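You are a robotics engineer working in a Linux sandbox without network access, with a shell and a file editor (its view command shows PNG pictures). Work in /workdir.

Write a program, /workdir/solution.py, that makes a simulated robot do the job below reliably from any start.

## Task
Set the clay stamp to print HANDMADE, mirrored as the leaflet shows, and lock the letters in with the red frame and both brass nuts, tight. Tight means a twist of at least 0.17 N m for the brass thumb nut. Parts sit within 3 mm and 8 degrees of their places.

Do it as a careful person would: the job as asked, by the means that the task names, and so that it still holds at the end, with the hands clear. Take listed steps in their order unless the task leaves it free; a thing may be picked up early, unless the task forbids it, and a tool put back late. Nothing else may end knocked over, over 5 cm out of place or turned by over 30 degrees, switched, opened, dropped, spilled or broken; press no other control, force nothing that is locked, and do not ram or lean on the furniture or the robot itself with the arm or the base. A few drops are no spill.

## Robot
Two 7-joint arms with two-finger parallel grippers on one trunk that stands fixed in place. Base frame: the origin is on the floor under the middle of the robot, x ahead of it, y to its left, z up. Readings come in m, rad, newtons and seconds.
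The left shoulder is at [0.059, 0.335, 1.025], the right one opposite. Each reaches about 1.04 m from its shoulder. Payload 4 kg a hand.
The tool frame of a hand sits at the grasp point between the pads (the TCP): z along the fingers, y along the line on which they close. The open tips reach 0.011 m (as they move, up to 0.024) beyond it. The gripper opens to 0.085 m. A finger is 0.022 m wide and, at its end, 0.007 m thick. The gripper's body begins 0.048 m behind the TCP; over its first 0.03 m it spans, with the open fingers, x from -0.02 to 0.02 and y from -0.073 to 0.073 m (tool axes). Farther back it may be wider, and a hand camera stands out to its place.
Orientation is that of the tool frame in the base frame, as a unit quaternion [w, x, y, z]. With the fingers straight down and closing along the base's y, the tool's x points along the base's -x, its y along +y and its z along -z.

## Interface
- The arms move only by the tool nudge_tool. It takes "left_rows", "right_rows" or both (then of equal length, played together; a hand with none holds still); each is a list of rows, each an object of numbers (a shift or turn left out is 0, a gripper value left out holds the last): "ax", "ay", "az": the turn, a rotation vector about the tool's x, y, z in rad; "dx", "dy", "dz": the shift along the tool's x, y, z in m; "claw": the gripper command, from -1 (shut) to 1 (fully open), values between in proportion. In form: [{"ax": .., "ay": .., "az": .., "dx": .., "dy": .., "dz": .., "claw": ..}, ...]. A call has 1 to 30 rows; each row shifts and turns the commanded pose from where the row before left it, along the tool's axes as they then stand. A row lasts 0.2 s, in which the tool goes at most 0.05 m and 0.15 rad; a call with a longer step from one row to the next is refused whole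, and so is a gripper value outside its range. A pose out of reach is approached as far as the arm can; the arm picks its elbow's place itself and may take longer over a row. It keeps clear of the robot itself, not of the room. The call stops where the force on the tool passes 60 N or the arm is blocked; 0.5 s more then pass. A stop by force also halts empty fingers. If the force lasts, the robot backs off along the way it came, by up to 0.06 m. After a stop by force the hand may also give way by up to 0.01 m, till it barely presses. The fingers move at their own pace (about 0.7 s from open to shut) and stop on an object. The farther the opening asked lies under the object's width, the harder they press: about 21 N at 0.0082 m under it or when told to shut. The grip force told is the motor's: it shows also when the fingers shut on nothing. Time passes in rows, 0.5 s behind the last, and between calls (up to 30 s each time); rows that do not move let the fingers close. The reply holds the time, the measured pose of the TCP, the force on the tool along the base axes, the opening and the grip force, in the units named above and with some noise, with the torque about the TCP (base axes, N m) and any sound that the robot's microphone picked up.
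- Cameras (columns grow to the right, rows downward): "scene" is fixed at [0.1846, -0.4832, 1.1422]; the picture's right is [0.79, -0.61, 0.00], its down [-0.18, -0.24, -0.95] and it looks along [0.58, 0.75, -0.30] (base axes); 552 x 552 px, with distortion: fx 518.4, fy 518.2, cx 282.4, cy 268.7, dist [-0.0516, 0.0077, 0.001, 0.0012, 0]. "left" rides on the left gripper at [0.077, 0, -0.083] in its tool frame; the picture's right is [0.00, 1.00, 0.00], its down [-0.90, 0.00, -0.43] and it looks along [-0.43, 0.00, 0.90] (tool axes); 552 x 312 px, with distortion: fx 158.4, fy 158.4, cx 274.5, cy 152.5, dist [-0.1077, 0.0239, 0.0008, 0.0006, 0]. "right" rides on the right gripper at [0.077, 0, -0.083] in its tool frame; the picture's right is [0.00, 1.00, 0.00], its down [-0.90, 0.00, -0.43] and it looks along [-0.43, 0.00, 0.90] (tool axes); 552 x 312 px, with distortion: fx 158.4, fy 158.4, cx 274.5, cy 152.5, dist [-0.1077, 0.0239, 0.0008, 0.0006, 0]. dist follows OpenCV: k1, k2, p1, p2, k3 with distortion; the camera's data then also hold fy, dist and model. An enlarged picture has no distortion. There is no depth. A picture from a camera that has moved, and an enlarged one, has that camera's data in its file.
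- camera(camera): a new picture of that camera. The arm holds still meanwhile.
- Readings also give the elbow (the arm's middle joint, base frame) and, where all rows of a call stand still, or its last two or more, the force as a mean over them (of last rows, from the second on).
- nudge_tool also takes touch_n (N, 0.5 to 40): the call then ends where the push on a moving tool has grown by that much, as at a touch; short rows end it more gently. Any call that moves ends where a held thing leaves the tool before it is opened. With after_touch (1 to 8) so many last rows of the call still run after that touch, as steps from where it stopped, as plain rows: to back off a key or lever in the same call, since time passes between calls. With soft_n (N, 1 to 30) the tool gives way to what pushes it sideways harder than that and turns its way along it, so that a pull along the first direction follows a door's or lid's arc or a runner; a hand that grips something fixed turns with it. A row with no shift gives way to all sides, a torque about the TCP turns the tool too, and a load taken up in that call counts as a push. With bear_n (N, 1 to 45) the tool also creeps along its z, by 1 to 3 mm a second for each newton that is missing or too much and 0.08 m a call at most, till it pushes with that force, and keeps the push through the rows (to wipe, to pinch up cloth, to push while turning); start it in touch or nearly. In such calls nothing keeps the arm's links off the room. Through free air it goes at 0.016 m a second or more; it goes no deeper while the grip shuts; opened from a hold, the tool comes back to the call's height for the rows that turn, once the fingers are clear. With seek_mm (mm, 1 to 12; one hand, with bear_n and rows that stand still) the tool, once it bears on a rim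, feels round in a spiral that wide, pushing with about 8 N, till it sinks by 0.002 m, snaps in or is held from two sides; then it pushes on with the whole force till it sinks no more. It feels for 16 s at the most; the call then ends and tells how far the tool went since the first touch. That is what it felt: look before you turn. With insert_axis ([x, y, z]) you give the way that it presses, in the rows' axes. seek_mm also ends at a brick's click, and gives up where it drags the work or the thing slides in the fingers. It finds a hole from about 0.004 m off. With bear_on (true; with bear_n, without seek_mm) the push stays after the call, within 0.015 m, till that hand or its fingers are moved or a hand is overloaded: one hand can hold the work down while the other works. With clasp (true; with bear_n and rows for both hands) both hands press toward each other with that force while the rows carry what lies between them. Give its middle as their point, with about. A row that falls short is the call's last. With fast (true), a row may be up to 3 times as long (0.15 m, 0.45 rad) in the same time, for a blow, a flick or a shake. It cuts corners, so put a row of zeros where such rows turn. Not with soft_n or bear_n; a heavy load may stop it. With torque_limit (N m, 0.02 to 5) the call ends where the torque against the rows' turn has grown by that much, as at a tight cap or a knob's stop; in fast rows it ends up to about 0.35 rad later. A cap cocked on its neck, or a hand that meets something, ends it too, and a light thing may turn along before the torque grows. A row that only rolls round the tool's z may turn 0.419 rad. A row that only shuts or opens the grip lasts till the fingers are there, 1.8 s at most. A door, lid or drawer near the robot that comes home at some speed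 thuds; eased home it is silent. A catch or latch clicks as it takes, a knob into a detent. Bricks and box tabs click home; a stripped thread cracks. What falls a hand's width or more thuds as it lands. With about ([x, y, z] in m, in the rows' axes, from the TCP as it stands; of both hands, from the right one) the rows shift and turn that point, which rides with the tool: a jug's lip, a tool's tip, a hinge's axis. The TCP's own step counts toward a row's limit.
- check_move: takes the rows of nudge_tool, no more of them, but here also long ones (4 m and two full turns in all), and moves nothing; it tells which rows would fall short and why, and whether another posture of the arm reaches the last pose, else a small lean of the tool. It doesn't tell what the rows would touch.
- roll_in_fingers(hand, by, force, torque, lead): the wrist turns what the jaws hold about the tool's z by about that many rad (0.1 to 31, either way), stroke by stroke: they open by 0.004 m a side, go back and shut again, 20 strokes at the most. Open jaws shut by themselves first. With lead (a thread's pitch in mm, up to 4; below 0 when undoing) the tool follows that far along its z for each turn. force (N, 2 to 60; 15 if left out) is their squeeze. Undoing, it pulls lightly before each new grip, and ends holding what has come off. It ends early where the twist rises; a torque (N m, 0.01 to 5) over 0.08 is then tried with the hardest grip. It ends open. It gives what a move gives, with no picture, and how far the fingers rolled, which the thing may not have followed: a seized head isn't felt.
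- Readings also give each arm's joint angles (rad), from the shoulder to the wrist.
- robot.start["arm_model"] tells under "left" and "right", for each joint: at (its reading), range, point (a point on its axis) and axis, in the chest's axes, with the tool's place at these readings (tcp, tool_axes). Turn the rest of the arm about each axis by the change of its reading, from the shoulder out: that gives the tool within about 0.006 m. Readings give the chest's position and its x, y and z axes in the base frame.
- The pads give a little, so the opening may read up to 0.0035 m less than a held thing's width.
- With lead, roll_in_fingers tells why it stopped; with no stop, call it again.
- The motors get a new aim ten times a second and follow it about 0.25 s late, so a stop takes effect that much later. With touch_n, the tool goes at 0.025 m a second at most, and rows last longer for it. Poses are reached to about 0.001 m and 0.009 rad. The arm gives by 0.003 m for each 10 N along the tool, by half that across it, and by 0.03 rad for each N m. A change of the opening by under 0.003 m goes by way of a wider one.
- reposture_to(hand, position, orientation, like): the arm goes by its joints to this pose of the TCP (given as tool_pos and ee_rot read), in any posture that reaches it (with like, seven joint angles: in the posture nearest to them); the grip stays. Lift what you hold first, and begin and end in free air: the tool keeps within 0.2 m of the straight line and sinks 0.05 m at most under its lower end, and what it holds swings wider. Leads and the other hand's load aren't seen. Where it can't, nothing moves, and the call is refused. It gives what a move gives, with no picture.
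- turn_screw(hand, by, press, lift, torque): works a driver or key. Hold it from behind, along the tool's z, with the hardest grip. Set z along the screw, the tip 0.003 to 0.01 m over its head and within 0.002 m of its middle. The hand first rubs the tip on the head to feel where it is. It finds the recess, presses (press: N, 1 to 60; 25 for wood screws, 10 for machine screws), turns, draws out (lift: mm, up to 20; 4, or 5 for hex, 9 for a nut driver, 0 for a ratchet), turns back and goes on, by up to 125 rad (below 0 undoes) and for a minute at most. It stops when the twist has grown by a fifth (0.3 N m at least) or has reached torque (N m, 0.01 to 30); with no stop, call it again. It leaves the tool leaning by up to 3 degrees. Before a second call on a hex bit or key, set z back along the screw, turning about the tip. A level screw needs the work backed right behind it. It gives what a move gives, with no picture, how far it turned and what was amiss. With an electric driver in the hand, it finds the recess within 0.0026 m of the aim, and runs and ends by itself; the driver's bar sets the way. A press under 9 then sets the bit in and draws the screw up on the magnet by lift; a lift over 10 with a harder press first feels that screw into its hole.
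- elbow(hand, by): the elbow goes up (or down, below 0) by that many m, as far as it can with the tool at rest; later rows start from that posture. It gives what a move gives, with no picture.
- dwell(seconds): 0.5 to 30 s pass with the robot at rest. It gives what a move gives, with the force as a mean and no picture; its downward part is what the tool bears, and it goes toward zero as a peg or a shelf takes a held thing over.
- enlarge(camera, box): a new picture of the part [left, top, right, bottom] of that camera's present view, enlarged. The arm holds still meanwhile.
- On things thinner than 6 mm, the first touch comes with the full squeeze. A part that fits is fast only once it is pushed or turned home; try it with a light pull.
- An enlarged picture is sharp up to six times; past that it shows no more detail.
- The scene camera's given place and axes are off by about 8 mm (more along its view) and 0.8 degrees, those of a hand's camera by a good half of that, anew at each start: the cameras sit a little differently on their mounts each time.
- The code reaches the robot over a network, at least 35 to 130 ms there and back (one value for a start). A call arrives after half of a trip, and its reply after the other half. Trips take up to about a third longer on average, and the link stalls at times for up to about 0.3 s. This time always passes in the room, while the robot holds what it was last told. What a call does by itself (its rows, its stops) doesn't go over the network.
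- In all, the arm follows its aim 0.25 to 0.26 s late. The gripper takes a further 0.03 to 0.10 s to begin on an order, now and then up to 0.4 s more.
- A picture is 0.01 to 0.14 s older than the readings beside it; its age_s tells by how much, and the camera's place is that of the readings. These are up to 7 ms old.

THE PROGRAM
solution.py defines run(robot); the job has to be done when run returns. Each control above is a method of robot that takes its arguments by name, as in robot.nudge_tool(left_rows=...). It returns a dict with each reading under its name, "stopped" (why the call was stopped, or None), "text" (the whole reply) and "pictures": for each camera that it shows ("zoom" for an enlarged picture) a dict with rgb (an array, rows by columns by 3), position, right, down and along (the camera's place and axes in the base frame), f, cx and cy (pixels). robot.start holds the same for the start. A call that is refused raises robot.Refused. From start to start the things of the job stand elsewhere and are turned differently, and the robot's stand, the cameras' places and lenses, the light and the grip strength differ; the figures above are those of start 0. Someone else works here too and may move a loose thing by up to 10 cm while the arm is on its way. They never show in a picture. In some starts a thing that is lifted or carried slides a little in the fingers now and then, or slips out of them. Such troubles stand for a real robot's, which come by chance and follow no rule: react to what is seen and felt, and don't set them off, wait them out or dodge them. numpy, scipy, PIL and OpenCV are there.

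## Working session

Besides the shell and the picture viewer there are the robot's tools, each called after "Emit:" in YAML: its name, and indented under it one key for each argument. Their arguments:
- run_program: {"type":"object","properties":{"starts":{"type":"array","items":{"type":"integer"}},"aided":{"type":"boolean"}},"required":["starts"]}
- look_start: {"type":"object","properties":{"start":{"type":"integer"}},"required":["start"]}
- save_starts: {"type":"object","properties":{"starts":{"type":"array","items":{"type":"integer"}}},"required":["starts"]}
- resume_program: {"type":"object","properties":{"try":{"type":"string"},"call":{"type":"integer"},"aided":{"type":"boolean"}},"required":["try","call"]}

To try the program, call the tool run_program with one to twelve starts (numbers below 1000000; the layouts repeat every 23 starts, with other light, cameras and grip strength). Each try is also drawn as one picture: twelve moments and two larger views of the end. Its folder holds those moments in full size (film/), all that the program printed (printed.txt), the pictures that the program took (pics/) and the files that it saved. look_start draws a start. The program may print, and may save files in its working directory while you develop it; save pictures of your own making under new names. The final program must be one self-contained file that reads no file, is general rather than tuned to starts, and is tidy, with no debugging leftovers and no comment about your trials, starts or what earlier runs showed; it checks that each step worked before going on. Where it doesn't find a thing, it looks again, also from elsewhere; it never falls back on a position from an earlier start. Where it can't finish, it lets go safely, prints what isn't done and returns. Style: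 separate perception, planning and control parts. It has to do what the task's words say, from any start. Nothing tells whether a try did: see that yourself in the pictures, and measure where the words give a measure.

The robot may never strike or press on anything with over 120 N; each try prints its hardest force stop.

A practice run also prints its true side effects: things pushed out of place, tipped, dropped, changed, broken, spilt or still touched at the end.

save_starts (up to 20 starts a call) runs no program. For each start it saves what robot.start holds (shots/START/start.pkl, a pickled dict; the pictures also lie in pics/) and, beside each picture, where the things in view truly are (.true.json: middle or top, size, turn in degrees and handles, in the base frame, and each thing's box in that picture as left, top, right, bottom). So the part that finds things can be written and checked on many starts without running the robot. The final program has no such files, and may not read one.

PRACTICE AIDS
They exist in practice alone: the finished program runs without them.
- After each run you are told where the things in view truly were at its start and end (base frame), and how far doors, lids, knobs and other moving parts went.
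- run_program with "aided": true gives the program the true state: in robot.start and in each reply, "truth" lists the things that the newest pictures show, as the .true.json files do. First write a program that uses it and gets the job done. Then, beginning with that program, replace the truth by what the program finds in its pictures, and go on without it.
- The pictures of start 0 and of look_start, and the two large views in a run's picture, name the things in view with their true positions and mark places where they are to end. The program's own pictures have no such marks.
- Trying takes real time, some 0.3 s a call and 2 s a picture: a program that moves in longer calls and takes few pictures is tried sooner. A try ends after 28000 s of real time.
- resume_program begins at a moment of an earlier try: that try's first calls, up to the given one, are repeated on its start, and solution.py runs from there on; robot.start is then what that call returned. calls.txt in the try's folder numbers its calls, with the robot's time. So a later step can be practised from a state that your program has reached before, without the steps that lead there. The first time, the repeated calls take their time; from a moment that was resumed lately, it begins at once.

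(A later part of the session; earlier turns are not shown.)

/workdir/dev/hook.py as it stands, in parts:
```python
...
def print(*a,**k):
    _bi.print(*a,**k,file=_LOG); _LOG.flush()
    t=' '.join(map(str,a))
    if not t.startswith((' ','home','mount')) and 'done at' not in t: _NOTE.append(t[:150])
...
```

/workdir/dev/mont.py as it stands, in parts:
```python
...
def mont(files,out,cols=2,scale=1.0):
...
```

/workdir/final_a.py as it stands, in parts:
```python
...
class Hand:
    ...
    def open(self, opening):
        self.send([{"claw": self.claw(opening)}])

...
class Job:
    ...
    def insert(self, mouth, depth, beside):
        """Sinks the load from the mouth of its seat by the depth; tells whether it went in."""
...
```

Emit:
run_program:
  starts: [44,45,46,47,48,49,50,51,52,53,54,55]

```text
start 44: the program ran to its end; ended at 1030 s after 668 calls; force stops 0; side effects: none; picture: runs/039_start44/film.png
truly, at the start (base frame, m): type holder middle [0.729, 0.128, 0.755], turned -86.0 degrees; letter h block middle [0.561, 0.178, 0.76], turned -86.0 degrees; letter a block middle [0.56, 0.228, 0.76], turned -93.0 degrees; letter n block middle [0.618, 0.279, 0.76], turned -87.0 degrees; letter d block middle [0.563, 0.078, 0.76], turned 95.0 degrees; letter m block middle [0.622, 0.129, 0.76], turned -91.0 degrees; letter a block middle [0.623, 0.079, 0.76], turned -84.0 degrees; letter d block middle [0.62, 0.229, 0.76], turned 88.0 degrees; letter e block middle [0.562, 0.128, 0.76], turned -92.0 degrees; clamp frame middle [0.848, 0.033, 0.756], turned -85.0 degrees; brass thumb nut middle [0.857, 0.265, 0.746], turned -93.0 degrees; brass thumb nut middle [0.655, -0.093, 0.746], turned -102.0 degrees; letter t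 block middle [0.558, 0.278, 0.76], turned -94.0 degrees; letter k block middle [0.621, 0.179, 0.76], turned -85.0 degrees; type tray middle [0.591, 0.179, 0.745], turned -89.0 degrees; brush carton middle [0.64, -0.218, 0.749], turned -2.0 degrees
truly, at the end (base frame, m): type holder middle [0.729, 0.127, 0.755], turned -86.0 degrees; letter h block middle [0.734, 0.061, 0.763], turned -86.0 degrees; letter a block middle [0.727, 0.156, 0.763], turned -86.0 degrees; letter n block middle [0.731, 0.099, 0.763], turned -86.0 degrees; letter d block middle [0.73, 0.118, 0.763], turned -86.0 degrees; letter m block middle [0.729, 0.136, 0.763], turned -86.0 degrees; letter a block middle [0.733, 0.08, 0.763], turned -86.0 degrees; letter d block middle [0.726, 0.175, 0.763], turned -86.0 degrees; letter e block middle [0.725, 0.194, 0.763], turned -86.0 degrees; clamp frame middle [0.729, 0.126, 0.756], turned -86.0 degrees; brass thumb nut middle [0.722, 0.239, 0.764], turned -121.0 degrees; brass thumb nut middle [0.737, 0.016, 0.764], turned -117.0 degrees; letter k block middle [0.621, 0.179, 0.76], turned -85.0 degrees; type tray middle [0.591, 0.179, 0.745], turned -89.0 degrees; frame rest middle [0.848, 0.033, 0.747], turned -85.0 degrees; letter t block middle [0.558, 0.278, 0.76], turned -94.0 degrees
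truly, parts that move: brown mailer left inner wall turns from 90 (shut) to 0 (open) degrees: 0 at the start, 0 to 0 on the way, 0 at the end
survey: done at 75 s
letter 1 (H): done at 114 s
letter 2 (A): done at 145 s
letter 3 (N): done at 180 s
letter 4 (D): done at 229 s
letter 5 (M): done at 263 s
letter 6 (A): done at 299 s
letter 7 (D): done at 351 s
letter 8 (E): done at 388 s
frame: done at 476 s
the nut bears a twist of 0.25 N m
left nut: done at 742 s
the nut bears a twist of 0.25 N m
right nut: done at 1025 s
The stamp is set and locked.

start 45: the program ran to its end; ended at 1044 s after 657 calls; force stops 0; side effects: none; picture: runs/039_start45/film.png
truly, at the start (base frame, m): type holder middle [0.739, 0.098, 0.755], turned -88.0 degrees; letter h block middle [0.57, 0.094, 0.76], turned -81.0 degrees; letter a block middle [0.565, 0.144, 0.76], turned -88.0 degrees; letter n block middle [0.619, 0.2, 0.76], turned -82.0 degrees; letter d block middle [0.581, -0.005, 0.76], turned 100.0 degrees; letter m block middle [0.635, 0.051, 0.76], turned -86.0 degrees; letter a block middle [0.64, 0.001, 0.76], turned -79.0 degrees; letter d block middle [0.624, 0.15, 0.76], turned 93.0 degrees; letter e block middle [0.575, 0.044, 0.76], turned -87.0 degrees; clamp frame middle [0.86, 0.106, 0.756], turned -75.0 degrees; brass thumb nut middle [0.756, 0.282, 0.746], turned -72.0 degrees; brass thumb nut middle [0.733, -0.076, 0.746], turned -109.0 degrees; brush carton middle [0.64, -0.218, 0.749], turned -2.0 degrees; letter t block middle [0.56, 0.193, 0.76], turned -89.0 degrees; brown mailer left inner wall middle [0.647, -0.314, 0.741], turned to 0.0 degrees (shut 90.0, open 0.0); brown mailer left wall top middle [0.647, -0.342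, 0.741], turned to 0.0 degrees (shut 90.0, open 0.0)
truly, at the end (base frame, m): type holder middle [0.739, 0.098, 0.755], turned -88.0 degrees; letter h block middle [0.741, 0.031, 0.763], turned -88.0 degrees; letter a block middle [0.738, 0.126, 0.763], turned -88.0 degrees; letter n block middle [0.74, 0.069, 0.763], turned -88.0 degrees; letter d block middle [0.739, 0.088, 0.763], turned -88.0 degrees; letter m block middle [0.739, 0.107, 0.763], turned -88.0 degrees; letter a block middle [0.741, 0.05, 0.763], turned -88.0 degrees; letter d block middle [0.737, 0.145, 0.763], turned -88.0 degrees; letter e block middle [0.737, 0.164, 0.763], turned -88.0 degrees; clamp frame middle [0.74, 0.097, 0.756], turned -88.0 degrees; brass thumb nut middle [0.735, 0.209, 0.764], turned -105.0 degrees; brass thumb nut middle [0.743, -0.014, 0.764], turned -131.0 degrees; letter k block middle [0.63, 0.1, 0.76], turned -80.0 degrees; type tray middle [0.6, 0.097, 0.745], turned -84.0 degrees; letter t block middle [0.56, 0.193, 0.76], turned -89.0 degrees; frame rest middle [0.86, 0.106, 0.747], turned -75.0 degrees
truly, parts that move: brown mailer left inner wall turns from 90 (shut) to 0 (open) degrees: 0 at the start, 0 to 0 on the way, 0 at the end; brown mailer left wall top turns from 90 (shut) to 0 (open) degrees: 0 at the start, 0 to 0 on the way, 0 at the end
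survey: done at 84 s
letter 1 (H): done at 126 s
letter 2 (A): done at 164 s
letter 3 (N): done at 203 s
letter 4 (D): done at 252 s
letter 5 (M): done at 289 s
letter 6 (A): done at 327 s
letter 7 (D): done at 381 s
letter 8 (E): done at 424 s
frame: done at 525 s
the nut bears a twist of 0.26 N m
left nut: done at 771 s
the nut bears a twist of 0.34 N m
right nut: done at 1039 s
The stamp is set and locked.

start 46: the program ran to its end; ended at 989 s after 597 calls; force stops 0; side effects: none; picture: runs/039_start46/film.png
truly, at the start (base frame, m): type holder middle [0.742, 0.081, 0.755], turned -82.0 degrees; letter h block middle [0.565, 0.116, 0.76], turned -89.0 degrees; letter a block middle [0.567, 0.166, 0.76], turned -96.0 degrees; letter n block middle [0.629, 0.214, 0.76], turned -90.0 degrees; letter d block middle [0.562, 0.016, 0.76], turned 92.0 degrees; letter m block middle [0.624, 0.064, 0.76], turned -94.0 degrees; letter a block middle [0.622, 0.014, 0.76], turned -87.0 degrees; letter d block middle [0.627, 0.164, 0.76], turned 85.0 degrees; letter e block middle [0.564, 0.066, 0.76], turned -95.0 degrees; clamp frame middle [0.854, 0.153, 0.756], turned -85.0 degrees; brass thumb nut middle [0.681, 0.294, 0.746], turned -80.0 degrees; brass thumb nut middle [0.734, -0.086, 0.746], turned -65.0 degrees; letter t block middle [0.569, 0.215, 0.76], turned -97.0 degrees; brush carton middle [0.64, -0.218, 0.749], turned -2.0 degrees; letter k block middle [0.625, 0.114, 0.76], turned -88.0 degrees; type tray middle [0.595, 0.115, 0.745], turned -92.0 degrees
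truly, at the end (base frame, m): type holder middle [0.74, 0.082, 0.755], turned -82.0 degrees; letter h block middle [0.749, 0.016, 0.763], turned -82.0 degrees; letter a block middle [0.736, 0.11, 0.763], turned -82.0 degrees; letter n block middle [0.744, 0.054, 0.763], turned -82.0 degrees; letter d block middle [0.742, 0.072, 0.763], turned -82.0 degrees; letter m block middle [0.739, 0.091, 0.763], turned -82.0 degrees; letter a block middle [0.747, 0.034, 0.763], turned -82.0 degrees; letter d block middle [0.734, 0.129, 0.763], turned -82.0 degrees; letter e block middle [0.731, 0.148, 0.763], turned -82.0 degrees; clamp frame middle [0.741, 0.082, 0.756], turned -82.0 degrees; brass thumb nut middle [0.725, 0.193, 0.764], turned -108.0 degrees; brass thumb nut middle [0.756, -0.029, 0.764], turned -88.0 degrees; letter k block middle [0.625, 0.114, 0.76], turned -88.0 degrees; type tray middle [0.595, 0.115, 0.745], turned -92.0 degrees; letter t block middle [0.569, 0.215, 0.76], turned -97.0 degrees; frame rest middle [0.854, 0.153, 0.747], turned -85.0 degrees
survey: done at 87 s
letter 1 (H): done at 124 s
letter 2 (A): done at 157 s
letter 3 (N): done at 193 s
letter 4 (D): done at 241 s
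letter 5 (M): done at 271 s
letter 6 (A): done at 305 s
letter 7 (D): done at 350 s
letter 8 (E): done at 383 s
frame: done at 485 s
the nut bears a twist of 0.24 N m
left nut: done at 733 s
the nut bears a twist of 0.32 N m
right nut: done at 985 s
The stamp is set and locked.

start 47: the program ran to its end; ended at 1063 s after 688 calls; force stops 0; side effects: none; picture: runs/039_start47/film.png
truly, at the start (base frame, m): type holder middle [0.733, 0.132, 0.755], turned -92.0 degrees; letter h block middle [0.556, 0.05, 0.76], turned -86.0 degrees; letter a block middle [0.555, 0.1, 0.76], turned -93.0 degrees; letter n block middle [0.615, 0.151, 0.76], turned -87.0 degrees; letter d block middle [0.557, -0.05, 0.76], turned 95.0 degrees; letter m block middle [0.616, 0.001, 0.76], turned -91.0 degrees; letter a block middle [0.617, -0.049, 0.76], turned -84.0 degrees; letter d block middle [0.615, 0.101, 0.76], turned 88.0 degrees; letter e block middle [0.556, 0.0, 0.76], turned -92.0 degrees; clamp frame middle [0.868, 0.088, 0.756], turned -94.0 degrees; brass thumb nut middle [0.649, 0.255, 0.746], turned -114.0 degrees; brass thumb nut middle [0.747, -0.063, 0.746], turned -74.0 degrees; brush carton middle [0.64, -0.218, 0.749], turned -2.0 degrees; letter k block middle [0.616, 0.051, 0.76], turned -85.0 degrees; type tray middle [0.586, 0.051, 0.745], turned -89.0 degrees; letter t block middle [0.555, 0.15, 0.76], turned -94.0 degrees
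truly, at the end (base frame, m): type holder middle [0.733, 0.131, 0.755], turned -92.0 degrees; letter h block middle [0.73, 0.064, 0.763], turned -92.0 degrees; letter a block middle [0.734, 0.159, 0.763], turned -92.0 degrees; letter n block middle [0.732, 0.102, 0.763], turned -92.0 degrees; letter d block middle [0.732, 0.121, 0.763], turned -92.0 degrees; letter m block middle [0.733, 0.141, 0.763], turned -92.0 degrees; letter a block middle [0.731, 0.083, 0.763], turned -92.0 degrees; letter d block middle [0.735, 0.178, 0.763], turned -92.0 degrees; letter e block middle [0.736, 0.197, 0.763], turned -92.0 degrees; clamp frame middle [0.733, 0.131, 0.756], turned -93.0 degrees; brass thumb nut middle [0.738, 0.243, 0.764], turned -139.0 degrees; brass thumb nut middle [0.728, 0.019, 0.764], turned -96.0 degrees; letter k block middle [0.616, 0.051, 0.76], turned -85.0 degrees; type tray middle [0.586, 0.051, 0.745], turned -89.0 degrees; letter t block middle [0.555, 0.15, 0.76], turned -94.0 degrees; frame rest middle [0.868, 0.088, 0.747], turned -94.0 degrees
survey: done at 81 s
letter 1 (H): done at 122 s
letter 2 (A): done at 154 s
letter 3 (N): done at 186 s
letter 4 (D): done at 258 s
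letter 5 (M): done at 297 s
letter 6 (A): done at 335 s
letter 7 (D): done at 390 s
letter 8 (E): done at 428 s
frame: done at 531 s
the nut bears a twist of 0.25 N m
left nut: done at 791 s
the nut bears a twist of 0.25 N m
right nut: done at 1058 s
The stamp is set and locked.

start 48: the program ran to its end; ended at 922 s after 573 calls; force stops 0; side effects: none; picture: runs/039_start48/film.png
truly, at the start (base frame, m): type holder middle [0.724, 0.092, 0.755], turned -89.0 degrees; letter h block middle [0.576, 0.133, 0.76], turned -87.0 degrees; letter a block middle [0.576, 0.183, 0.76], turned -94.0 degrees; letter n block middle [0.636, 0.233, 0.76], turned -88.0 degrees; letter d block middle [0.576, 0.033, 0.76], turned 94.0 degrees; letter m block middle [0.636, 0.083, 0.76], turned -92.0 degrees; letter a block middle [0.636, 0.033, 0.76], turned -85.0 degrees; letter d block middle [0.636, 0.183, 0.76], turned 87.0 degrees; letter e block middle [0.576, 0.083, 0.76], turned -93.0 degrees; clamp frame middle [0.819, 0.046, 0.756], turned -84.0 degrees; brass thumb nut middle [0.813, 0.222, 0.746], turned -93.0 degrees; brass thumb nut middle [0.742, -0.114, 0.746], turned -90.0 degrees; letter t block middle [0.576, 0.233, 0.76], turned -95.0 degrees; letter k block middle [0.636, 0.133, 0.76], turned -86.0 degrees; type tray middle [0.606, 0.133, 0.745], turned -90.0 degrees; brush carton middle [0.64, -0.218, 0.749], turned -2.0 degrees
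truly, at the end (base frame, m): type holder middle [0.724, 0.092, 0.755], turned -89.0 degrees; letter h block middle [0.724, 0.025, 0.763], turned -89.0 degrees; letter a block middle [0.723, 0.12, 0.763], turned -89.0 degrees; letter n block middle [0.724, 0.063, 0.763], turned -89.0 degrees; letter d block middle [0.723, 0.082, 0.763], turned -89.0 degrees; letter m block middle [0.723, 0.101, 0.763], turned -89.0 degrees; letter a block middle [0.724, 0.044, 0.763], turned -89.0 degrees; letter d block middle [0.723, 0.139, 0.763], turned -89.0 degrees; letter e block middle [0.722, 0.158, 0.763], turned -89.0 degrees; clamp frame middle [0.723, 0.092, 0.756], turned -89.0 degrees; brass thumb nut middle [0.722, 0.204, 0.764], turned -119.0 degrees; brass thumb nut middle [0.725, -0.02, 0.764], turned -108.0 degrees; letter k block middle [0.636, 0.133, 0.76], turned -86.0 degrees; type tray middle [0.606, 0.133, 0.745], turned -90.0 degrees; frame rest middle [0.819, 0.046, 0.747], turned -84.0 degrees; letter t block middle [0.576, 0.233, 0.76], turned -95.0 degrees
truly, parts that move: brown mailer left inner wall turns from 90 (shut) to 0 (open) degrees: 0 at the start, 0 to 0 on the way, 0 at the end
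survey: done at 74 s
letter 1 (H): done at 110 s
letter 2 (A): done at 138 s
letter 3 (N): done at 164 s
letter 4 (D): done at 207 s
letter 5 (M): done at 235 s
letter 6 (A): done at 264 s
letter 7 (D): done at 306 s
letter 8 (E): done at 337 s
frame: a move was cut short (stopped in row 1 (left hand): the held thing left the tool; the commanded pose is now the measured one)
frame: done at 454 s
the nut bears a twist of 0.26 N m
left nut: done at 678 s
the nut bears a twist of 0.25 N m
right nut: done at 918 s
The stamp is set and locked.

start 49: the program ran to its end; ended at 985 s after 620 calls; force stops 0; side effects: none; picture: runs/039_start49/film.png
truly, at the start (base frame, m): type holder middle [0.741, 0.092, 0.755], turned -82.0 degrees; letter h block middle [0.564, 0.112, 0.76], turned -90.0 degrees; letter a block middle [0.567, 0.162, 0.76], turned -97.0 degrees; letter n block middle [0.629, 0.209, 0.76], turned -91.0 degrees; letter d block middle [0.559, 0.012, 0.76], turned 91.0 degrees; letter m block middle [0.622, 0.059, 0.76], turned -95.0 degrees; letter a block middle [0.619, 0.009, 0.76], turned -88.0 degrees; letter d block middle [0.627, 0.159, 0.76], turned 84.0 degrees; letter e block middle [0.562, 0.062, 0.76], turned -96.0 degrees; clamp frame middle [0.844, 0.104, 0.756], turned -82.0 degrees; brass thumb nut middle [0.791, 0.315, 0.746], turned -107.0 degrees; brass thumb nut middle [0.637, -0.077, 0.746], turned -100.0 degrees; letter t block middle [0.569, 0.212, 0.76], turned -98.0 degrees; type tray middle [0.594, 0.11, 0.745], turned -93.0 degrees; letter k block middle [0.624, 0.109, 0.76], turned -89.0 degrees; brush carton middle [0.64, -0.218, 0.749], turned -2.0 degrees
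truly, at the end (base frame, m): type holder middle [0.741, 0.092, 0.755], turned -83.0 degrees; letter h block middle [0.749, 0.025, 0.763], turned -83.0 degrees; letter a block middle [0.737, 0.12, 0.763], turned -83.0 degrees; letter n block middle [0.744, 0.064, 0.763], turned -83.0 degrees; letter d block middle [0.742, 0.082, 0.763], turned -82.0 degrees; letter m block middle [0.739, 0.101, 0.763], turned -82.0 degrees; letter a block middle [0.747, 0.045, 0.763], turned -83.0 degrees; letter d block middle [0.735, 0.139, 0.763], turned -83.0 degrees; letter e block middle [0.732, 0.158, 0.763], turned -82.0 degrees; clamp frame middle [0.741, 0.091, 0.756], turned -83.0 degrees; brass thumb nut middle [0.726, 0.203, 0.764], turned -141.0 degrees; brass thumb nut middle [0.755, -0.019, 0.764], turned -119.0 degrees; letter k block middle [0.624, 0.109, 0.76], turned -89.0 degrees; type tray middle [0.594, 0.11, 0.745], turned -93.0 degrees; frame rest middle [0.844, 0.104, 0.747], turned -82.0 degrees; letter t block middle [0.569, 0.212, 0.76], turned -98.0 degrees
survey: done at 74 s
letter 1 (H): done at 112 s
letter 2 (A): done at 143 s
letter 3 (N): done at 174 s
letter 4 (D): done at 219 s
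letter 5 (M): done at 254 s
letter 6 (A): done at 287 s
letter 7 (D): done at 330 s
letter 8 (E): done at 364 s
frame: the frame does not lie on the holder
frame: done at 483 s
the nut bears a twist of 0.25 N m
left nut: done at 726 s
the nut bears a twist of 0.29 N m
right nut: done at 981 s
The stamp is set and locked.

start 50: the program ran to its end; ended at 1006 s after 654 calls; force stops 0; side effects: none; picture: runs/039_start50/film.png
truly, at the start (base frame, m): type holder middle [0.738, 0.08, 0.755], turned -86.0 degrees; letter h block middle [0.572, 0.152, 0.76], turned -86.0 degrees; letter a block middle [0.572, 0.202, 0.76], turned -93.0 degrees; letter n block middle [0.631, 0.252, 0.76], turned -87.0 degrees; letter d block middle [0.573, 0.052, 0.76], turned 95.0 degrees; letter m block middle [0.633, 0.102, 0.76], turned -91.0 degrees; letter a block middle [0.633, 0.052, 0.76], turned -84.0 degrees; letter d block middle [0.632, 0.202, 0.76], turned 88.0 degrees; letter e block middle [0.573, 0.102, 0.76], turned -92.0 degrees; clamp frame middle [0.848, 0.042, 0.756], turned -106.0 degrees; brass thumb nut middle [0.733, 0.299, 0.746], turned -95.0 degrees; brass thumb nut middle [0.721, -0.109, 0.746], turned -64.0 degrees; brush carton middle [0.64, -0.218, 0.749], turned -2.0 degrees; brown mailer left inner wall middle [0.647, -0.314, 0.741], turned to 0.0 degrees (shut 90.0, open 0.0); letter t block middle [0.571, 0.252, 0.76], turned -94.0 degrees; brown mailer left front ear middle [0.566, -0.377, 0.741], turned to -0.0 degrees (shut 90.0, open 0.0)
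truly, at the end (base frame, m): type holder middle [0.737, 0.081, 0.755], turned -86.0 degrees; letter h block middle [0.742, 0.014, 0.763], turned -86.0 degrees; letter a block middle [0.735, 0.109, 0.763], turned -86.0 degrees; letter n block middle [0.74, 0.052, 0.763], turned -86.0 degrees; letter d block middle [0.738, 0.071, 0.763], turned -86.0 degrees; letter m block middle [0.737, 0.09, 0.763], turned -86.0 degrees; letter a block middle [0.74, 0.033, 0.763], turned -86.0 degrees; letter d block middle [0.734, 0.128, 0.763], turned -86.0 degrees; letter e block middle [0.733, 0.147, 0.763], turned -86.0 degrees; clamp frame middle [0.738, 0.082, 0.756], turned -86.0 degrees; brass thumb nut middle [0.73, 0.192, 0.764], turned -129.0 degrees; brass thumb nut middle [0.745, -0.031, 0.764], turned -83.0 degrees; letter k block middle [0.632, 0.152, 0.76], turned -85.0 degrees; type tray middle [0.602, 0.152, 0.745], turned -89.0 degrees; frame rest middle [0.848, 0.042, 0.747], turned -106.0 degrees; brush carton middle [0.64, -0.218, 0.749], turned -2.0 degrees
truly, parts that move: brown mailer left inner wall turns from 90 (shut) to 0 (open) degrees: 0 at the start, 0 to 0 on the way, 0 at the end; brown mailer left front ear turns from 90 (shut) to 0 (open) degrees: -0 at the start, -0 to -0 on the way, -0 at the end
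survey: done at 73 s
letter 1 (H): done at 106 s
letter 2 (A): done at 136 s
letter 3 (N): done at 168 s
letter 4 (D): done at 213 s
letter 5 (M): done at 242 s
letter 6 (A): done at 275 s
letter 7 (D): done at 316 s
letter 8 (E): done at 352 s
frame: a move was cut short (stopped in row 5 (left hand): the held thing left the tool; the commanded pose is now the measured one)
frame: a move was cut short (stopped in row 4 (left hand): the held thing left the tool; the commanded pose is now the measured one)
frame: done at 526 s
the nut bears a twist of 0.28 N m
left nut: done at 755 s
the nut bears a twist of 0.24 N m
right nut: done at 1002 s
The stamp is set and locked.

start 51: the program ran to its end; ended at 1024 s after 660 calls; force stops 0; side effects: none; picture: runs/039_start51/film.png
truly, at the start (base frame, m): type holder middle [0.749, 0.138, 0.755], turned -94.0 degrees; letter h block middle [0.563, 0.089, 0.76], turned -85.0 degrees; letter a block middle [0.561, 0.139, 0.76], turned -92.0 degrees; letter n block middle [0.619, 0.191, 0.76], turned -86.0 degrees; letter d block middle [0.567, -0.011, 0.76], turned 96.0 degrees; letter m block middle [0.625, 0.041, 0.76], turned -90.0 degrees; letter a block middle [0.627, -0.009, 0.76], turned -83.0 degrees; letter d block middle [0.621, 0.141, 0.76], turned 89.0 degrees; letter e block middle [0.565, 0.039, 0.76], turned -91.0 degrees; clamp frame middle [0.832, 0.082, 0.756], turned -89.0 degrees; brass thumb nut middle [0.636, 0.288, 0.746], turned -82.0 degrees; brass thumb nut middle [0.736, -0.078, 0.746], turned -109.0 degrees; letter t block middle [0.559, 0.188, 0.76], turned -93.0 degrees; letter k block middle [0.623, 0.091, 0.76], turned -84.0 degrees; type tray middle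 [0.593, 0.09, 0.745], turned -88.0 degrees; brush carton middle [0.64, -0.218, 0.749], turned -2.0 degrees
truly, at the end (base frame, m): type holder middle [0.748, 0.139, 0.755], turned -94.0 degrees; letter h block middle [0.743, 0.073, 0.763], turned -94.0 degrees; letter a block middle [0.751, 0.168, 0.763], turned -94.0 degrees; letter n block middle [0.746, 0.111, 0.763], turned -94.0 degrees; letter d block middle [0.748, 0.13, 0.763], turned -94.0 degrees; letter m block middle [0.749, 0.149, 0.763], turned -94.0 degrees; letter a block middle [0.745, 0.092, 0.763], turned -94.0 degrees; letter d block middle [0.752, 0.187, 0.763], turned -94.0 degrees; letter e block middle [0.754, 0.206, 0.763], turned -94.0 degrees; clamp frame middle [0.748, 0.14, 0.756], turned -94.0 degrees; brass thumb nut middle [0.74, 0.028, 0.764], turned -128.0 degrees; brass thumb nut middle [0.757, 0.251, 0.764], turned -109.0 degrees; letter k block middle [0.623, 0.091, 0.76], turned -84.0 degrees; type tray middle [0.593, 0.09, 0.745], turned -88.0 degrees; letter t block middle [0.559, 0.188, 0.76], turned -93.0 degrees; frame rest middle [0.832, 0.082, 0.747], turned -89.0 degrees
survey: done at 78 s
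letter 1 (H): done at 118 s
letter 2 (A): done at 150 s
letter 3 (N): done at 204 s
letter 4 (D): done at 252 s
letter 5 (M): done at 284 s
letter 6 (A): done at 320 s
letter 7 (D): done at 374 s
letter 8 (E): done at 410 s
frame: done at 506 s
the nut bears a twist of 0.27 N m
left nut: done at 746 s
the nut bears a twist of 0.26 N m
right nut: done at 1019 s
The stamp is set and locked.

start 52: the program ran to its end; ended at 991 s after 614 calls; force stops 0; side effects: none; picture: runs/039_start52/film.png
truly, at the start (base frame, m): type holder middle [0.749, 0.135, 0.755], turned -90.0 degrees; letter h block middle [0.582, 0.104, 0.76], turned -94.0 degrees; letter a block middle [0.588, 0.154, 0.76], turned -101.0 degrees; letter n block middle [0.653, 0.196, 0.76], turned -95.0 degrees; letter d block middle [0.57, 0.005, 0.76], turned 87.0 degrees; letter m block middle [0.635, 0.047, 0.76], turned -99.0 degrees; letter a block middle [0.629, -0.002, 0.76], turned -92.0 degrees; letter d block middle [0.647, 0.147, 0.76], turned 80.0 degrees; letter e block middle [0.576, 0.055, 0.76], turned -100.0 degrees; clamp frame middle [0.836, 0.027, 0.756], turned -98.0 degrees; brass thumb nut middle [0.735, 0.303, 0.746], turned -65.0 degrees; brass thumb nut middle [0.65, -0.108, 0.746], turned -93.0 degrees; brush carton middle [0.64, -0.218, 0.749], turned -2.0 degrees; letter t block middle [0.594, 0.204, 0.76], turned -102.0 degrees; brown mailer left inner wall middle [0.647, -0.314, 0.741], turned to 0.0 degrees (shut 90.0, open 0.0); brown mailer left front ear middle [0.566, -0.377, 0.741], turned to -0.0 degrees (shut 90.0, open 0.0)
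truly, at the end (base frame, m): type holder middle [0.747, 0.135, 0.755], turned -91.0 degrees; letter h block middle [0.746, 0.068, 0.763], turned -91.0 degrees; letter a block middle [0.747, 0.164, 0.763], turned -91.0 degrees; letter n block middle [0.746, 0.107, 0.763], turned -90.0 degrees; letter d block middle [0.746, 0.125, 0.763], turned -90.0 degrees; letter m block middle [0.746, 0.144, 0.763], turned -91.0 degrees; letter a block middle [0.746, 0.087, 0.763], turned -91.0 degrees; letter d block middle [0.747, 0.183, 0.763], turned -91.0 degrees; letter e block middle [0.747, 0.201, 0.763], turned -91.0 degrees; clamp frame middle [0.747, 0.135, 0.756], turned -91.0 degrees; brass thumb nut middle [0.748, 0.247, 0.764], turned -93.0 degrees; brass thumb nut middle [0.745, 0.023, 0.764], turned -103.0 degrees; letter k block middle [0.641, 0.097, 0.76], turned -93.0 degrees; type tray middle [0.611, 0.101, 0.745], turned -97.0 degrees; letter t block middle [0.594, 0.203, 0.76], turned -102.0 degrees; frame rest middle [0.836, 0.027, 0.747], turned -98.0 degrees
truly, parts that move: brown mailer left inner wall turns from 90 (shut) to 0 (open) degrees: 0 at the start, 0 to 0 on the way, 0 at the end; brown mailer left front ear turns from 90 (shut) to 0 (open) degrees: -0 at the start, -0 to -0 on the way, -0 at the end
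survey: done at 74 s
letter 1 (H): done at 112 s
letter 2 (A): done at 145 s
letter 3 (N): done at 179 s
letter 4 (D): done at 227 s
letter 5 (M): done at 256 s
letter 6 (A): done at 292 s
letter 7 (D): done at 342 s
letter 8 (E): done at 379 s
frame: done at 473 s
the nut bears a twist of 0.25 N m
left nut: done at 718 s
the nut bears a twist of 0.29 N m
right nut: done at 986 s
The stamp is set and locked.

start 53: the program ran to its end; ended at 1020 s after 625 calls; force stops 0; side effects: none; picture: runs/039_start53/film.png
truly, at the start (base frame, m): type holder middle [0.737, 0.103, 0.755], turned -94.0 degrees; letter h block middle [0.571, 0.105, 0.76], turned -89.0 degrees; letter a block middle [0.573, 0.155, 0.76], turned -96.0 degrees; letter n block middle [0.635, 0.203, 0.76], turned -90.0 degrees; letter d block middle [0.568, 0.005, 0.76], turned 92.0 degrees; letter m block middle [0.63, 0.053, 0.76], turned -94.0 degrees; letter a block middle [0.628, 0.003, 0.76], turned -87.0 degrees; letter d block middle [0.633, 0.153, 0.76], turned 85.0 degrees; letter e block middle [0.57, 0.055, 0.76], turned -95.0 degrees; clamp frame middle [0.866, 0.155, 0.756], turned -88.0 degrees; brass thumb nut middle [0.626, 0.31, 0.746], turned -63.0 degrees; brass thumb nut middle [0.687, -0.075, 0.746], turned -69.0 degrees; brush carton middle [0.64, -0.218, 0.749], turned -2.0 degrees; letter t block middle [0.575, 0.205, 0.76], turned -97.0 degrees; letter k block middle [0.631, 0.103, 0.76], turned -88.0 degrees; type tray middle [0.601, 0.104, 0.745], turned -92.0 degrees
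truly, at the end (base frame, m): type holder middle [0.735, 0.104, 0.755], turned -94.0 degrees; letter h block middle [0.73, 0.038, 0.763], turned -94.0 degrees; letter a block middle [0.737, 0.132, 0.763], turned -94.0 degrees; letter n block middle [0.733, 0.075, 0.763], turned -94.0 degrees; letter d block middle [0.734, 0.094, 0.763], turned -94.0 degrees; letter m block middle [0.736, 0.113, 0.763], turned -94.0 degrees; letter a block middle [0.732, 0.056, 0.763], turned -94.0 degrees; letter d block middle [0.738, 0.151, 0.763], turned -94.0 degrees; letter e block middle [0.739, 0.17, 0.763], turned -94.0 degrees; clamp frame middle [0.735, 0.104, 0.756], turned -94.0 degrees; brass thumb nut middle [0.743, 0.215, 0.764], turned -97.0 degrees; brass thumb nut middle [0.727, -0.008, 0.764], turned -86.0 degrees; letter k block middle [0.631, 0.103, 0.76], turned -88.0 degrees; type tray middle [0.601, 0.104, 0.745], turned -92.0 degrees; letter t block middle [0.575, 0.205, 0.76], turned -97.0 degrees; brush carton middle [0.64, -0.218, 0.749], turned -2.0 degrees
survey: done at 85 s
letter 1 (H): done at 125 s
letter 2 (A): done at 157 s
letter 3 (N): done at 192 s
letter 4 (D): done at 240 s
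letter 5 (M): done at 277 s
letter 6 (A): done at 315 s
letter 7 (D): done at 366 s
letter 8 (E): done at 399 s
frame: done at 488 s
the nut bears a twist of 0.30 N m
left nut: done at 732 s
the nut bears a twist of 0.24 N m
right nut: done at 1015 s
The stamp is set and locked.

start 54: the program ran to its end; ended at 1101 s after 709 calls; force stops 0; side effects: none; picture: runs/039_start54/film.png
truly, at the start (base frame, m): type holder middle [0.753, 0.129, 0.755], turned -84.0 degrees; letter h block middle [0.581, 0.125, 0.76], turned -85.0 degrees; letter a block middle [0.579, 0.175, 0.76], turned -92.0 degrees; letter n block middle [0.638, 0.227, 0.76], turned -86.0 degrees; letter d block middle [0.584, 0.025, 0.76], turned 96.0 degrees; letter m block middle [0.642, 0.077, 0.76], turned -90.0 degrees; letter a block middle [0.644, 0.027, 0.76], turned -83.0 degrees; letter d block middle [0.639, 0.177, 0.76], turned 89.0 degrees; letter e block middle [0.582, 0.075, 0.76], turned -91.0 degrees; clamp frame middle [0.837, 0.201, 0.756], turned -91.0 degrees; brass thumb nut middle [0.673, 0.304, 0.746], turned -99.0 degrees; brass thumb nut middle [0.737, -0.082, 0.746], turned -103.0 degrees; letter t block middle [0.578, 0.225, 0.76], turned -93.0 degrees; brush carton middle [0.64, -0.218, 0.749], turned -2.0 degrees; type tray middle [0.611, 0.126, 0.745], turned -88.0 degrees; letter k block middle [0.641, 0.127, 0.76], turned -84.0 degrees
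truly, at the end (base frame, m): type holder middle [0.752, 0.129, 0.755], turned -85.0 degrees; letter h block middle [0.757, 0.063, 0.763], turned -85.0 degrees; letter a block middle [0.749, 0.158, 0.763], turned -85.0 degrees; letter n block middle [0.754, 0.101, 0.763], turned -85.0 degrees; letter d block middle [0.752, 0.12, 0.763], turned -85.0 degrees; letter m block middle [0.751, 0.139, 0.763], turned -85.0 degrees; letter a block middle [0.756, 0.082, 0.763], turned -85.0 degrees; letter d block middle [0.747, 0.177, 0.763], turned -85.0 degrees; letter e block middle [0.746, 0.196, 0.763], turned -85.0 degrees; clamp frame middle [0.752, 0.129, 0.756], turned -85.0 degrees; brass thumb nut middle [0.761, 0.018, 0.764], turned -148.0 degrees; brass thumb nut middle [0.742, 0.241, 0.764], turned -108.0 degrees; letter k block middle [0.641, 0.127, 0.76], turned -84.0 degrees; type tray middle [0.611, 0.126, 0.745], turned -88.0 degrees; letter t block middle [0.578, 0.225, 0.76], turned -93.0 degrees; frame rest middle [0.837, 0.201, 0.747], turned -91.0 degrees
survey: done at 76 s
letter 1 (H): done at 121 s
letter 2 (A): done at 154 s
letter 3 (N): done at 190 s
letter 4 (D): done at 244 s
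letter 5 (M): done at 280 s
letter 6 (A): done at 313 s
letter 7 (D): done at 365 s
letter 8 (E): done at 402 s
frame: done at 499 s
the nut bears a twist of 0.25 N m
left nut: done at 793 s
the nut bears a twist of 0.25 N m
right nut: done at 1096 s
The stamp is set and locked.

start 55: the program ran to its end; ended at 1012 s after 631 calls; force stops 0; side effects: none; picture: runs/039_start55/film.png
truly, at the start (base frame, m): type holder middle [0.751, 0.113, 0.755], turned -82.0 degrees; letter h block middle [0.57, 0.107, 0.76], turned -85.0 degrees; letter a block middle [0.568, 0.157, 0.76], turned -92.0 degrees; letter n block middle [0.626, 0.209, 0.76], turned -86.0 degrees; letter d block middle [0.574, 0.007, 0.76], turned 96.0 degrees; letter m block middle [0.632, 0.059, 0.76], turned -90.0 degrees; letter a block middle [0.634, 0.009, 0.76], turned -83.0 degrees; letter d block middle [0.628, 0.159, 0.76], turned 89.0 degrees; letter e block middle [0.572, 0.057, 0.76], turned -91.0 degrees; clamp frame middle [0.854, 0.105, 0.756], turned -82.0 degrees; brass thumb nut middle [0.65, 0.291, 0.746], turned -103.0 degrees; brass thumb nut middle [0.72, -0.122, 0.746], turned -68.0 degrees; letter t block middle [0.567, 0.207, 0.76], turned -93.0 degrees; brush carton middle [0.64, -0.218, 0.749], turned -2.0 degrees; type tray middle [0.6, 0.108, 0.745], turned -88.0 degrees; letter k block middle [0.63, 0.109, 0.76], turned -84.0 degrees
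truly, at the end (base frame, m): type holder middle [0.751, 0.114, 0.755], turned -82.0 degrees; letter h block middle [0.761, 0.048, 0.763], turned -82.0 degrees; letter a block middle [0.747, 0.142, 0.763], turned -81.0 degrees; letter n block middle [0.755, 0.085, 0.763], turned -81.0 degrees; letter d block middle [0.752, 0.104, 0.763], turned -82.0 degrees; letter m block middle [0.749, 0.124, 0.763], turned -82.0 degrees; letter a block middle [0.758, 0.067, 0.763], turned -81.0 degrees; letter d block middle [0.744, 0.161, 0.763], turned -82.0 degrees; letter e block middle [0.741, 0.18, 0.763], turned -81.0 degrees; clamp frame middle [0.75, 0.115, 0.756], turned -82.0 degrees; brass thumb nut middle [0.767, 0.003, 0.764], turned -152.0 degrees; brass thumb nut middle [0.735, 0.225, 0.764], turned -67.0 degrees; letter k block middle [0.63, 0.109, 0.76], turned -84.0 degrees; type tray middle [0.6, 0.108, 0.745], turned -88.0 degrees; frame rest middle [0.854, 0.105, 0.747], turned -82.0 degrees; letter t block middle [0.567, 0.207, 0.76], turned -93.0 degrees
truly, parts that move: brown mailer left inner wall turns from 90 (shut) to 0 (open) degrees: 0 at the start, 0 to 0 on the way, 0 at the end; brown mailer left wall top turns from 90 (shut) to 0 (open) degrees: 0 at the start, 0 to 0 on the way, 0 at the end
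survey: done at 86 s
letter 1 (H): done at 120 s
letter 2 (A): done at 158 s
letter 3 (N): done at 192 s
letter 4 (D): done at 240 s
letter 5 (M): done at 273 s
letter 6 (A): done at 307 s
letter 7 (D): done at 354 s
letter 8 (E): done at 389 s
frame: done at 473 s
the nut bears a twist of 0.25 N m
left nut: done at 710 s
the nut bears a twist of 0.27 N m
right nut: done at 1007 s
The stamp is set and locked.
```

View /workdir/runs/039_start50/film.png

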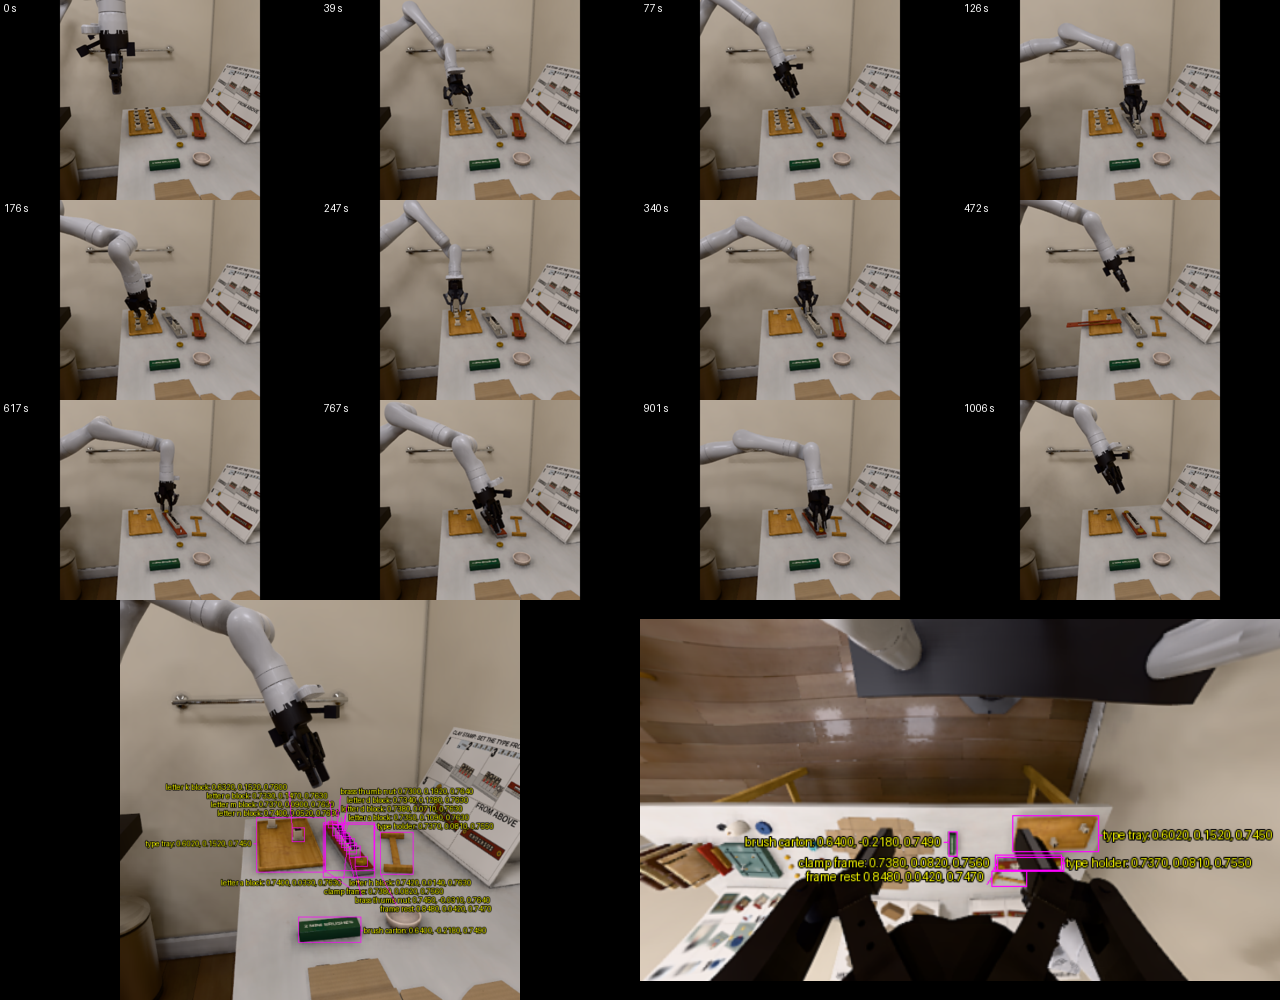

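```bash
cd /workdir; ls runs/039_start50 runs/039_start50/film; ls runs/039_start50/pics | wc -l; for s in 48 49 50; do echo == $s; head -3 runs/039_start$s/calls.txt; done; awk '$2>350 && $2<530' runs/039_start50/calls.txt | cut -c1-200
```

```text
runs/039_start50:
calls.txt
film
film.png
pics
printed.txt
solution.py

runs/039_start50/film:
00_0s.png
01_39s.png
02_77s.png
03_126s.png
04_176s.png
05_247s.png
06_340s.png
07_472s.png
08_617s.png
09_767s.png
10_901s.png
11_1006s.png
210
== 48
1 1.8 s nudge_tool
2 2.5 s nudge_tool
3 3.7 s nudge_tool
== 49
1 1.6 s nudge_tool
2 2.3 s nudge_tool
3 3.3 s nudge_tool
== 50
1 2.1 s nudge_tool
2 2.9 s nudge_tool
3 3.9 s nudge_tool
283 351.0 s nudge_tool
284 352.1 s nudge_tool
285 352.1 s enlarge
286 353.6 s nudge_tool
287 355.0 s nudge_tool
288 356.8 s nudge_tool
289 356.8 s enlarge
290 358.4 s nudge_tool
291 358.4 s enlarge
292 360.4 s nudge_tool
293 362.2 s nudge_tool
294 363.9 s nudge_tool
295 366.3 s nudge_tool
296 367.4 s nudge_tool
297 368.4 s nudge_tool
298 369.3 s nudge_tool
299 369.4 s enlarge
300 370.9 s nudge_tool
301 372.9 s nudge_tool
302 373.9 s nudge_tool
303 374.6 s nudge_tool
304 376.0 s nudge_tool
305 378.8 s nudge_tool
306 382.6 s reposture_to
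307 384.1 s nudge_tool
308 385.4 s nudge_tool
309 387.4 s nudge_tool
310 387.4 s enlarge
311 388.8 s nudge_tool
312 388.8 s enlarge
313 395.0 s nudge_tool
314 395.0 s enlarge
315 397.5 s nudge_tool
316 397.6 s enlarge
317 398.9 s nudge_tool
318 399.0 s enlarge
319 400.7 s nudge_tool
320 402.0 s nudge_tool
321 403.6 s nudge_tool
322 406.1 s nudge_tool
323 407.5 s nudge_tool
324 408.6 s nudge_tool
325 409.5 s nudge_tool
326 410.4 s nudge_tool
327 411.4 s nudge_tool
328 412.4 s nudge_tool
329 413.3 s nudge_tool
330 413.3 s enlarge
331 415.0 s nudge_tool
332 416.5 s nudge_tool
333 418.2 s nudge_tool
334 419.8 s nudge_tool
335 423.9 s nudge_tool
336 424.9 s nudge_tool
337 426.4 s nudge_tool
338 428.3 s nudge_tool
339 428.3 s enlarge
340 429.9 s nudge_tool
341 429.9 s enlarge
342 431.5 s nudge_tool
343 432.9 s nudge_tool
344 434.8 s nudge_tool
345 434.8 s enlarge
346 436.4 s nudge_tool
347 436.4 s enlarge
348 438.1 s nudge_tool
349 439.5 s nudge_tool
350 440.9 s nudge_tool
351 443.4 s nudge_tool
352 444.6 s nudge_tool
353 446.2 s nudge_tool
354 446.3 s enlarge
355 448.8 s nudge_tool
356 449.7 s nudge_tool
357 450.5 s nudge_tool
358 451.8 s nudge_tool
359 453.8 s nudge_tool
360 459.0 s reposture_to
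361 460.5 s nudge_tool
362 462.0 s nudge_tool
363 463.9 s nudge_tool
364 463.9 s enlarge
365 465.5 s nudge_tool
366 465.6 s enlarge
367 471.5 s nudge_tool
368 471.6 s enlarge
369 476.4 s nudge_tool
370 476.4 s enlarge
371 480.2 s nudge_tool
372 481.8 s nudge_tool
373 481.8 s enlarge
374 484.1 s nudge_tool
375 484.1 s enlarge
376 485.5 s nudge_tool
377 485.5 s enlarge
378 487.2 s nudge_tool
379 488.5 s nudge_tool
380 490.3 s nudge_tool
381 490.3 s enlarge
382 491.9 s nudge_tool
383 491.9 s enlarge
384 493.6 s nudge_tool
385 495.0 s nudge_tool
386 496.3 s nudge_tool
387 498.7 s nudge_tool
388 499.8 s nudge_tool
389 501.3 s nudge_tool
390 501.3 s enlarge
391 502.9 s nudge_tool
392 504.2 s nudge_tool
393 505.8 s nudge_tool
394 507.1 s nudge_tool
395 509.3 s nudge_tool
396 509.3 s enlarge
397 510.5 s nudge_tool
398 511.4 s nudge_tool
399 512.4 s nudge_tool
400 513.3 s nudge_tool
401 517.1 s nudge_tool
402 518.1 s nudge_tool
403 519.6 s nudge_tool
404 521.0 s nudge_tool
405 522.3 s nudge_tool
406 524.1 s nudge_tool
407 524.1 s enlarge
408 525.5 s nudge_tool
409 525.5 s enlarge
```

```bash
cd /workdir && cat dev/mont.py; ls runs/039_start50/pics | grep png | tr '\n' ' '; for s in 48 49; do echo; echo == $s; awk '$2>330 && $2<490 && ($4!="nudge_tool")' runs/039_start$s/calls.txt | tr '\n' ';'; done
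```

```text
import sys,cv2,numpy as np
def mont(files,out,cols=2,scale=1.0):
    ims=[cv2.imread(f) if isinstance(f,str) else f for f in files]
    ims=[cv2.resize(i,None,fx=scale,fy=scale,interpolation=cv2.INTER_CUBIC if scale>1 else cv2.INTER_AREA) for i in ims]
    h=max(i.shape[0] for i in ims); w=max(i.shape[1] for i in ims)
    rows=(len(ims)+cols-1)//cols
    M=np.zeros((rows*h,cols*w,3),np.uint8)
    for k,i in enumerate(ims):
        M[k//cols*h:k//cols*h+i.shape[0],k%cols*w:k%cols*w+i.shape[1]]=i
    cv2.imwrite(out,M)
if __name__=='__main__':
    mont(sys.argv[4:],sys.argv[1],int(sys.argv[2]),float(sys.argv[3]))
000_left.png 000_right.png 000_scene.png 009_zoom.png 012_zoom.png 014_zoom.png 018_zoom.png 024_zoom.png 029_zoom.png 033_zoom.png 037_zoom.png 042_zoom.png 048_zoom.png 053_zoom.png 058_zoom.png 062_zoom.png 064_zoom.png 066_zoom.png 071_zoom.png 077_zoom.png 083_zoom.png 089_zoom.png 098_zoom.png 100_zoom.png 107_zoom.png 112_zoom.png 117_zoom.png 128_zoom.png 132_zoom.png 138_zoom.png 144_zoom.png 150_zoom.png 158_zoom.png 166_zoom.png 174_zoom.png 181_zoom.png 187_zoom.png 198_zoom.png 200_zoom.png 207_zoom.png 211_zoom.png 217_zoom.png 223_zoom.png 225_zoom.png 231_zoom.png 235_zoom.png 241_zoom.png 255_zoom.png 262_zoom.png 268_zoom.png 275_zoom.png 281_zoom.png 290_zoom.png 292_zoom.png 302_zoom.png 306_zoom.png 312_zoom.png 323_zoom.png 327_zoom.png 330_zoom.png 338_zoom.png 350_zoom.png 352_zoom.png 354_zoom.png 356_zoom.png 359_zoom.png 371_zoom.png 381_zoom.png 383_zoom.png 387_zoom.png 389_zoom.png 397_zoom.png 407_zoom.png 409_zoom.png 412_zoom.png 414_zoom.png 417_zoom.png 419_zoom.png 421_zoom.png 425_zoom.png 427_zoom.png 435_zoom.png 441_zoom.png 452_zoom.png 455_zoom.png 458_zoom.png 460_zoom.png 462_zoom.png 467_zoom.png 470_zoom.png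 476_zoom.png 483_zoom.png 486_zoom.png 566_zoom.png 569_zoom.png 573_zoom.png 575_zoom.png 577_zoom.png 584_zoom.png 587_zoom.png 592_zoom.png 603_zoom.png 606_zoom.png 706_zoom.png 709_zoom.png 
== 48
267 336.7 s enlarge;271 341.7 s enlarge;273 343.3 s enlarge;281 354.3 s enlarge;287 367.4 s reposture_to;291 372.2 s enlarge;293 373.6 s enlarge;295 379.8 s enlarge;297 382.5 s enlarge;299 384.1 s enlarge;307 394.5 s enlarge;316 410.0 s enlarge;318 411.5 s enlarge;322 416.5 s enlarge;324 418.1 s enlarge;331 428.4 s enlarge;337 437.8 s enlarge;346 452.0 s enlarge;348 453.6 s enlarge;350 460.3 s enlarge;352 462.0 s enlarge;354 464.0 s enlarge;359 472.6 s enlarge;362 475.8 s enlarge;367 482.0 s enlarge;
== 49
267 330.6 s enlarge;270 333.8 s enlarge;276 339.8 s enlarge;280 346.1 s elbow;282 347.9 s enlarge;287 354.1 s enlarge;296 363.9 s enlarge;300 369.2 s enlarge;302 371.6 s enlarge;310 382.5 s enlarge;319 399.0 s enlarge;320 402.1 s elbow;322 403.8 s enlarge;326 408.9 s enlarge;329 411.3 s enlarge;330 413.8 s elbow;337 423.4 s enlarge;343 431.5 s enlarge;366 459.4 s enlarge;368 460.8 s enlarge;372 477.3 s reposture_to;376 482.0 s enlarge;378 483.4 s enlarge;
```

```bash
cd /workdir && python3 - <<'EOF'
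import sys,glob,cv2
sys.path.insert(0,'dev')
from mont import mont
for s,t0,t1 in ((50,355,530),(48,340,455),(49,365,485)):
    calls=[l.split() for l in open(f'runs/039_start{s}/calls.txt')]
    en=[c for c in calls if c[3]=='enlarge']
    pics=sorted(glob.glob(f'runs/039_start{s}/pics/*_zoom.png'))
    print(s,len(en),len(pics))
    ims=[]
    for c,p in zip(en,pics):
        if t0<=float(c[1])<=t1:
            im=cv2.resize(cv2.imread(p),(400,226),interpolation=cv2.INTER_AREA); cv2.putText(im,c[1],(4,18),0,0.6,(255,0,0),2); ims.append(im)
    mont(ims,f'/tmp/m{s}.png',4)
EOF
```

```text
50 102 102
48 92 92
49 89 89
```

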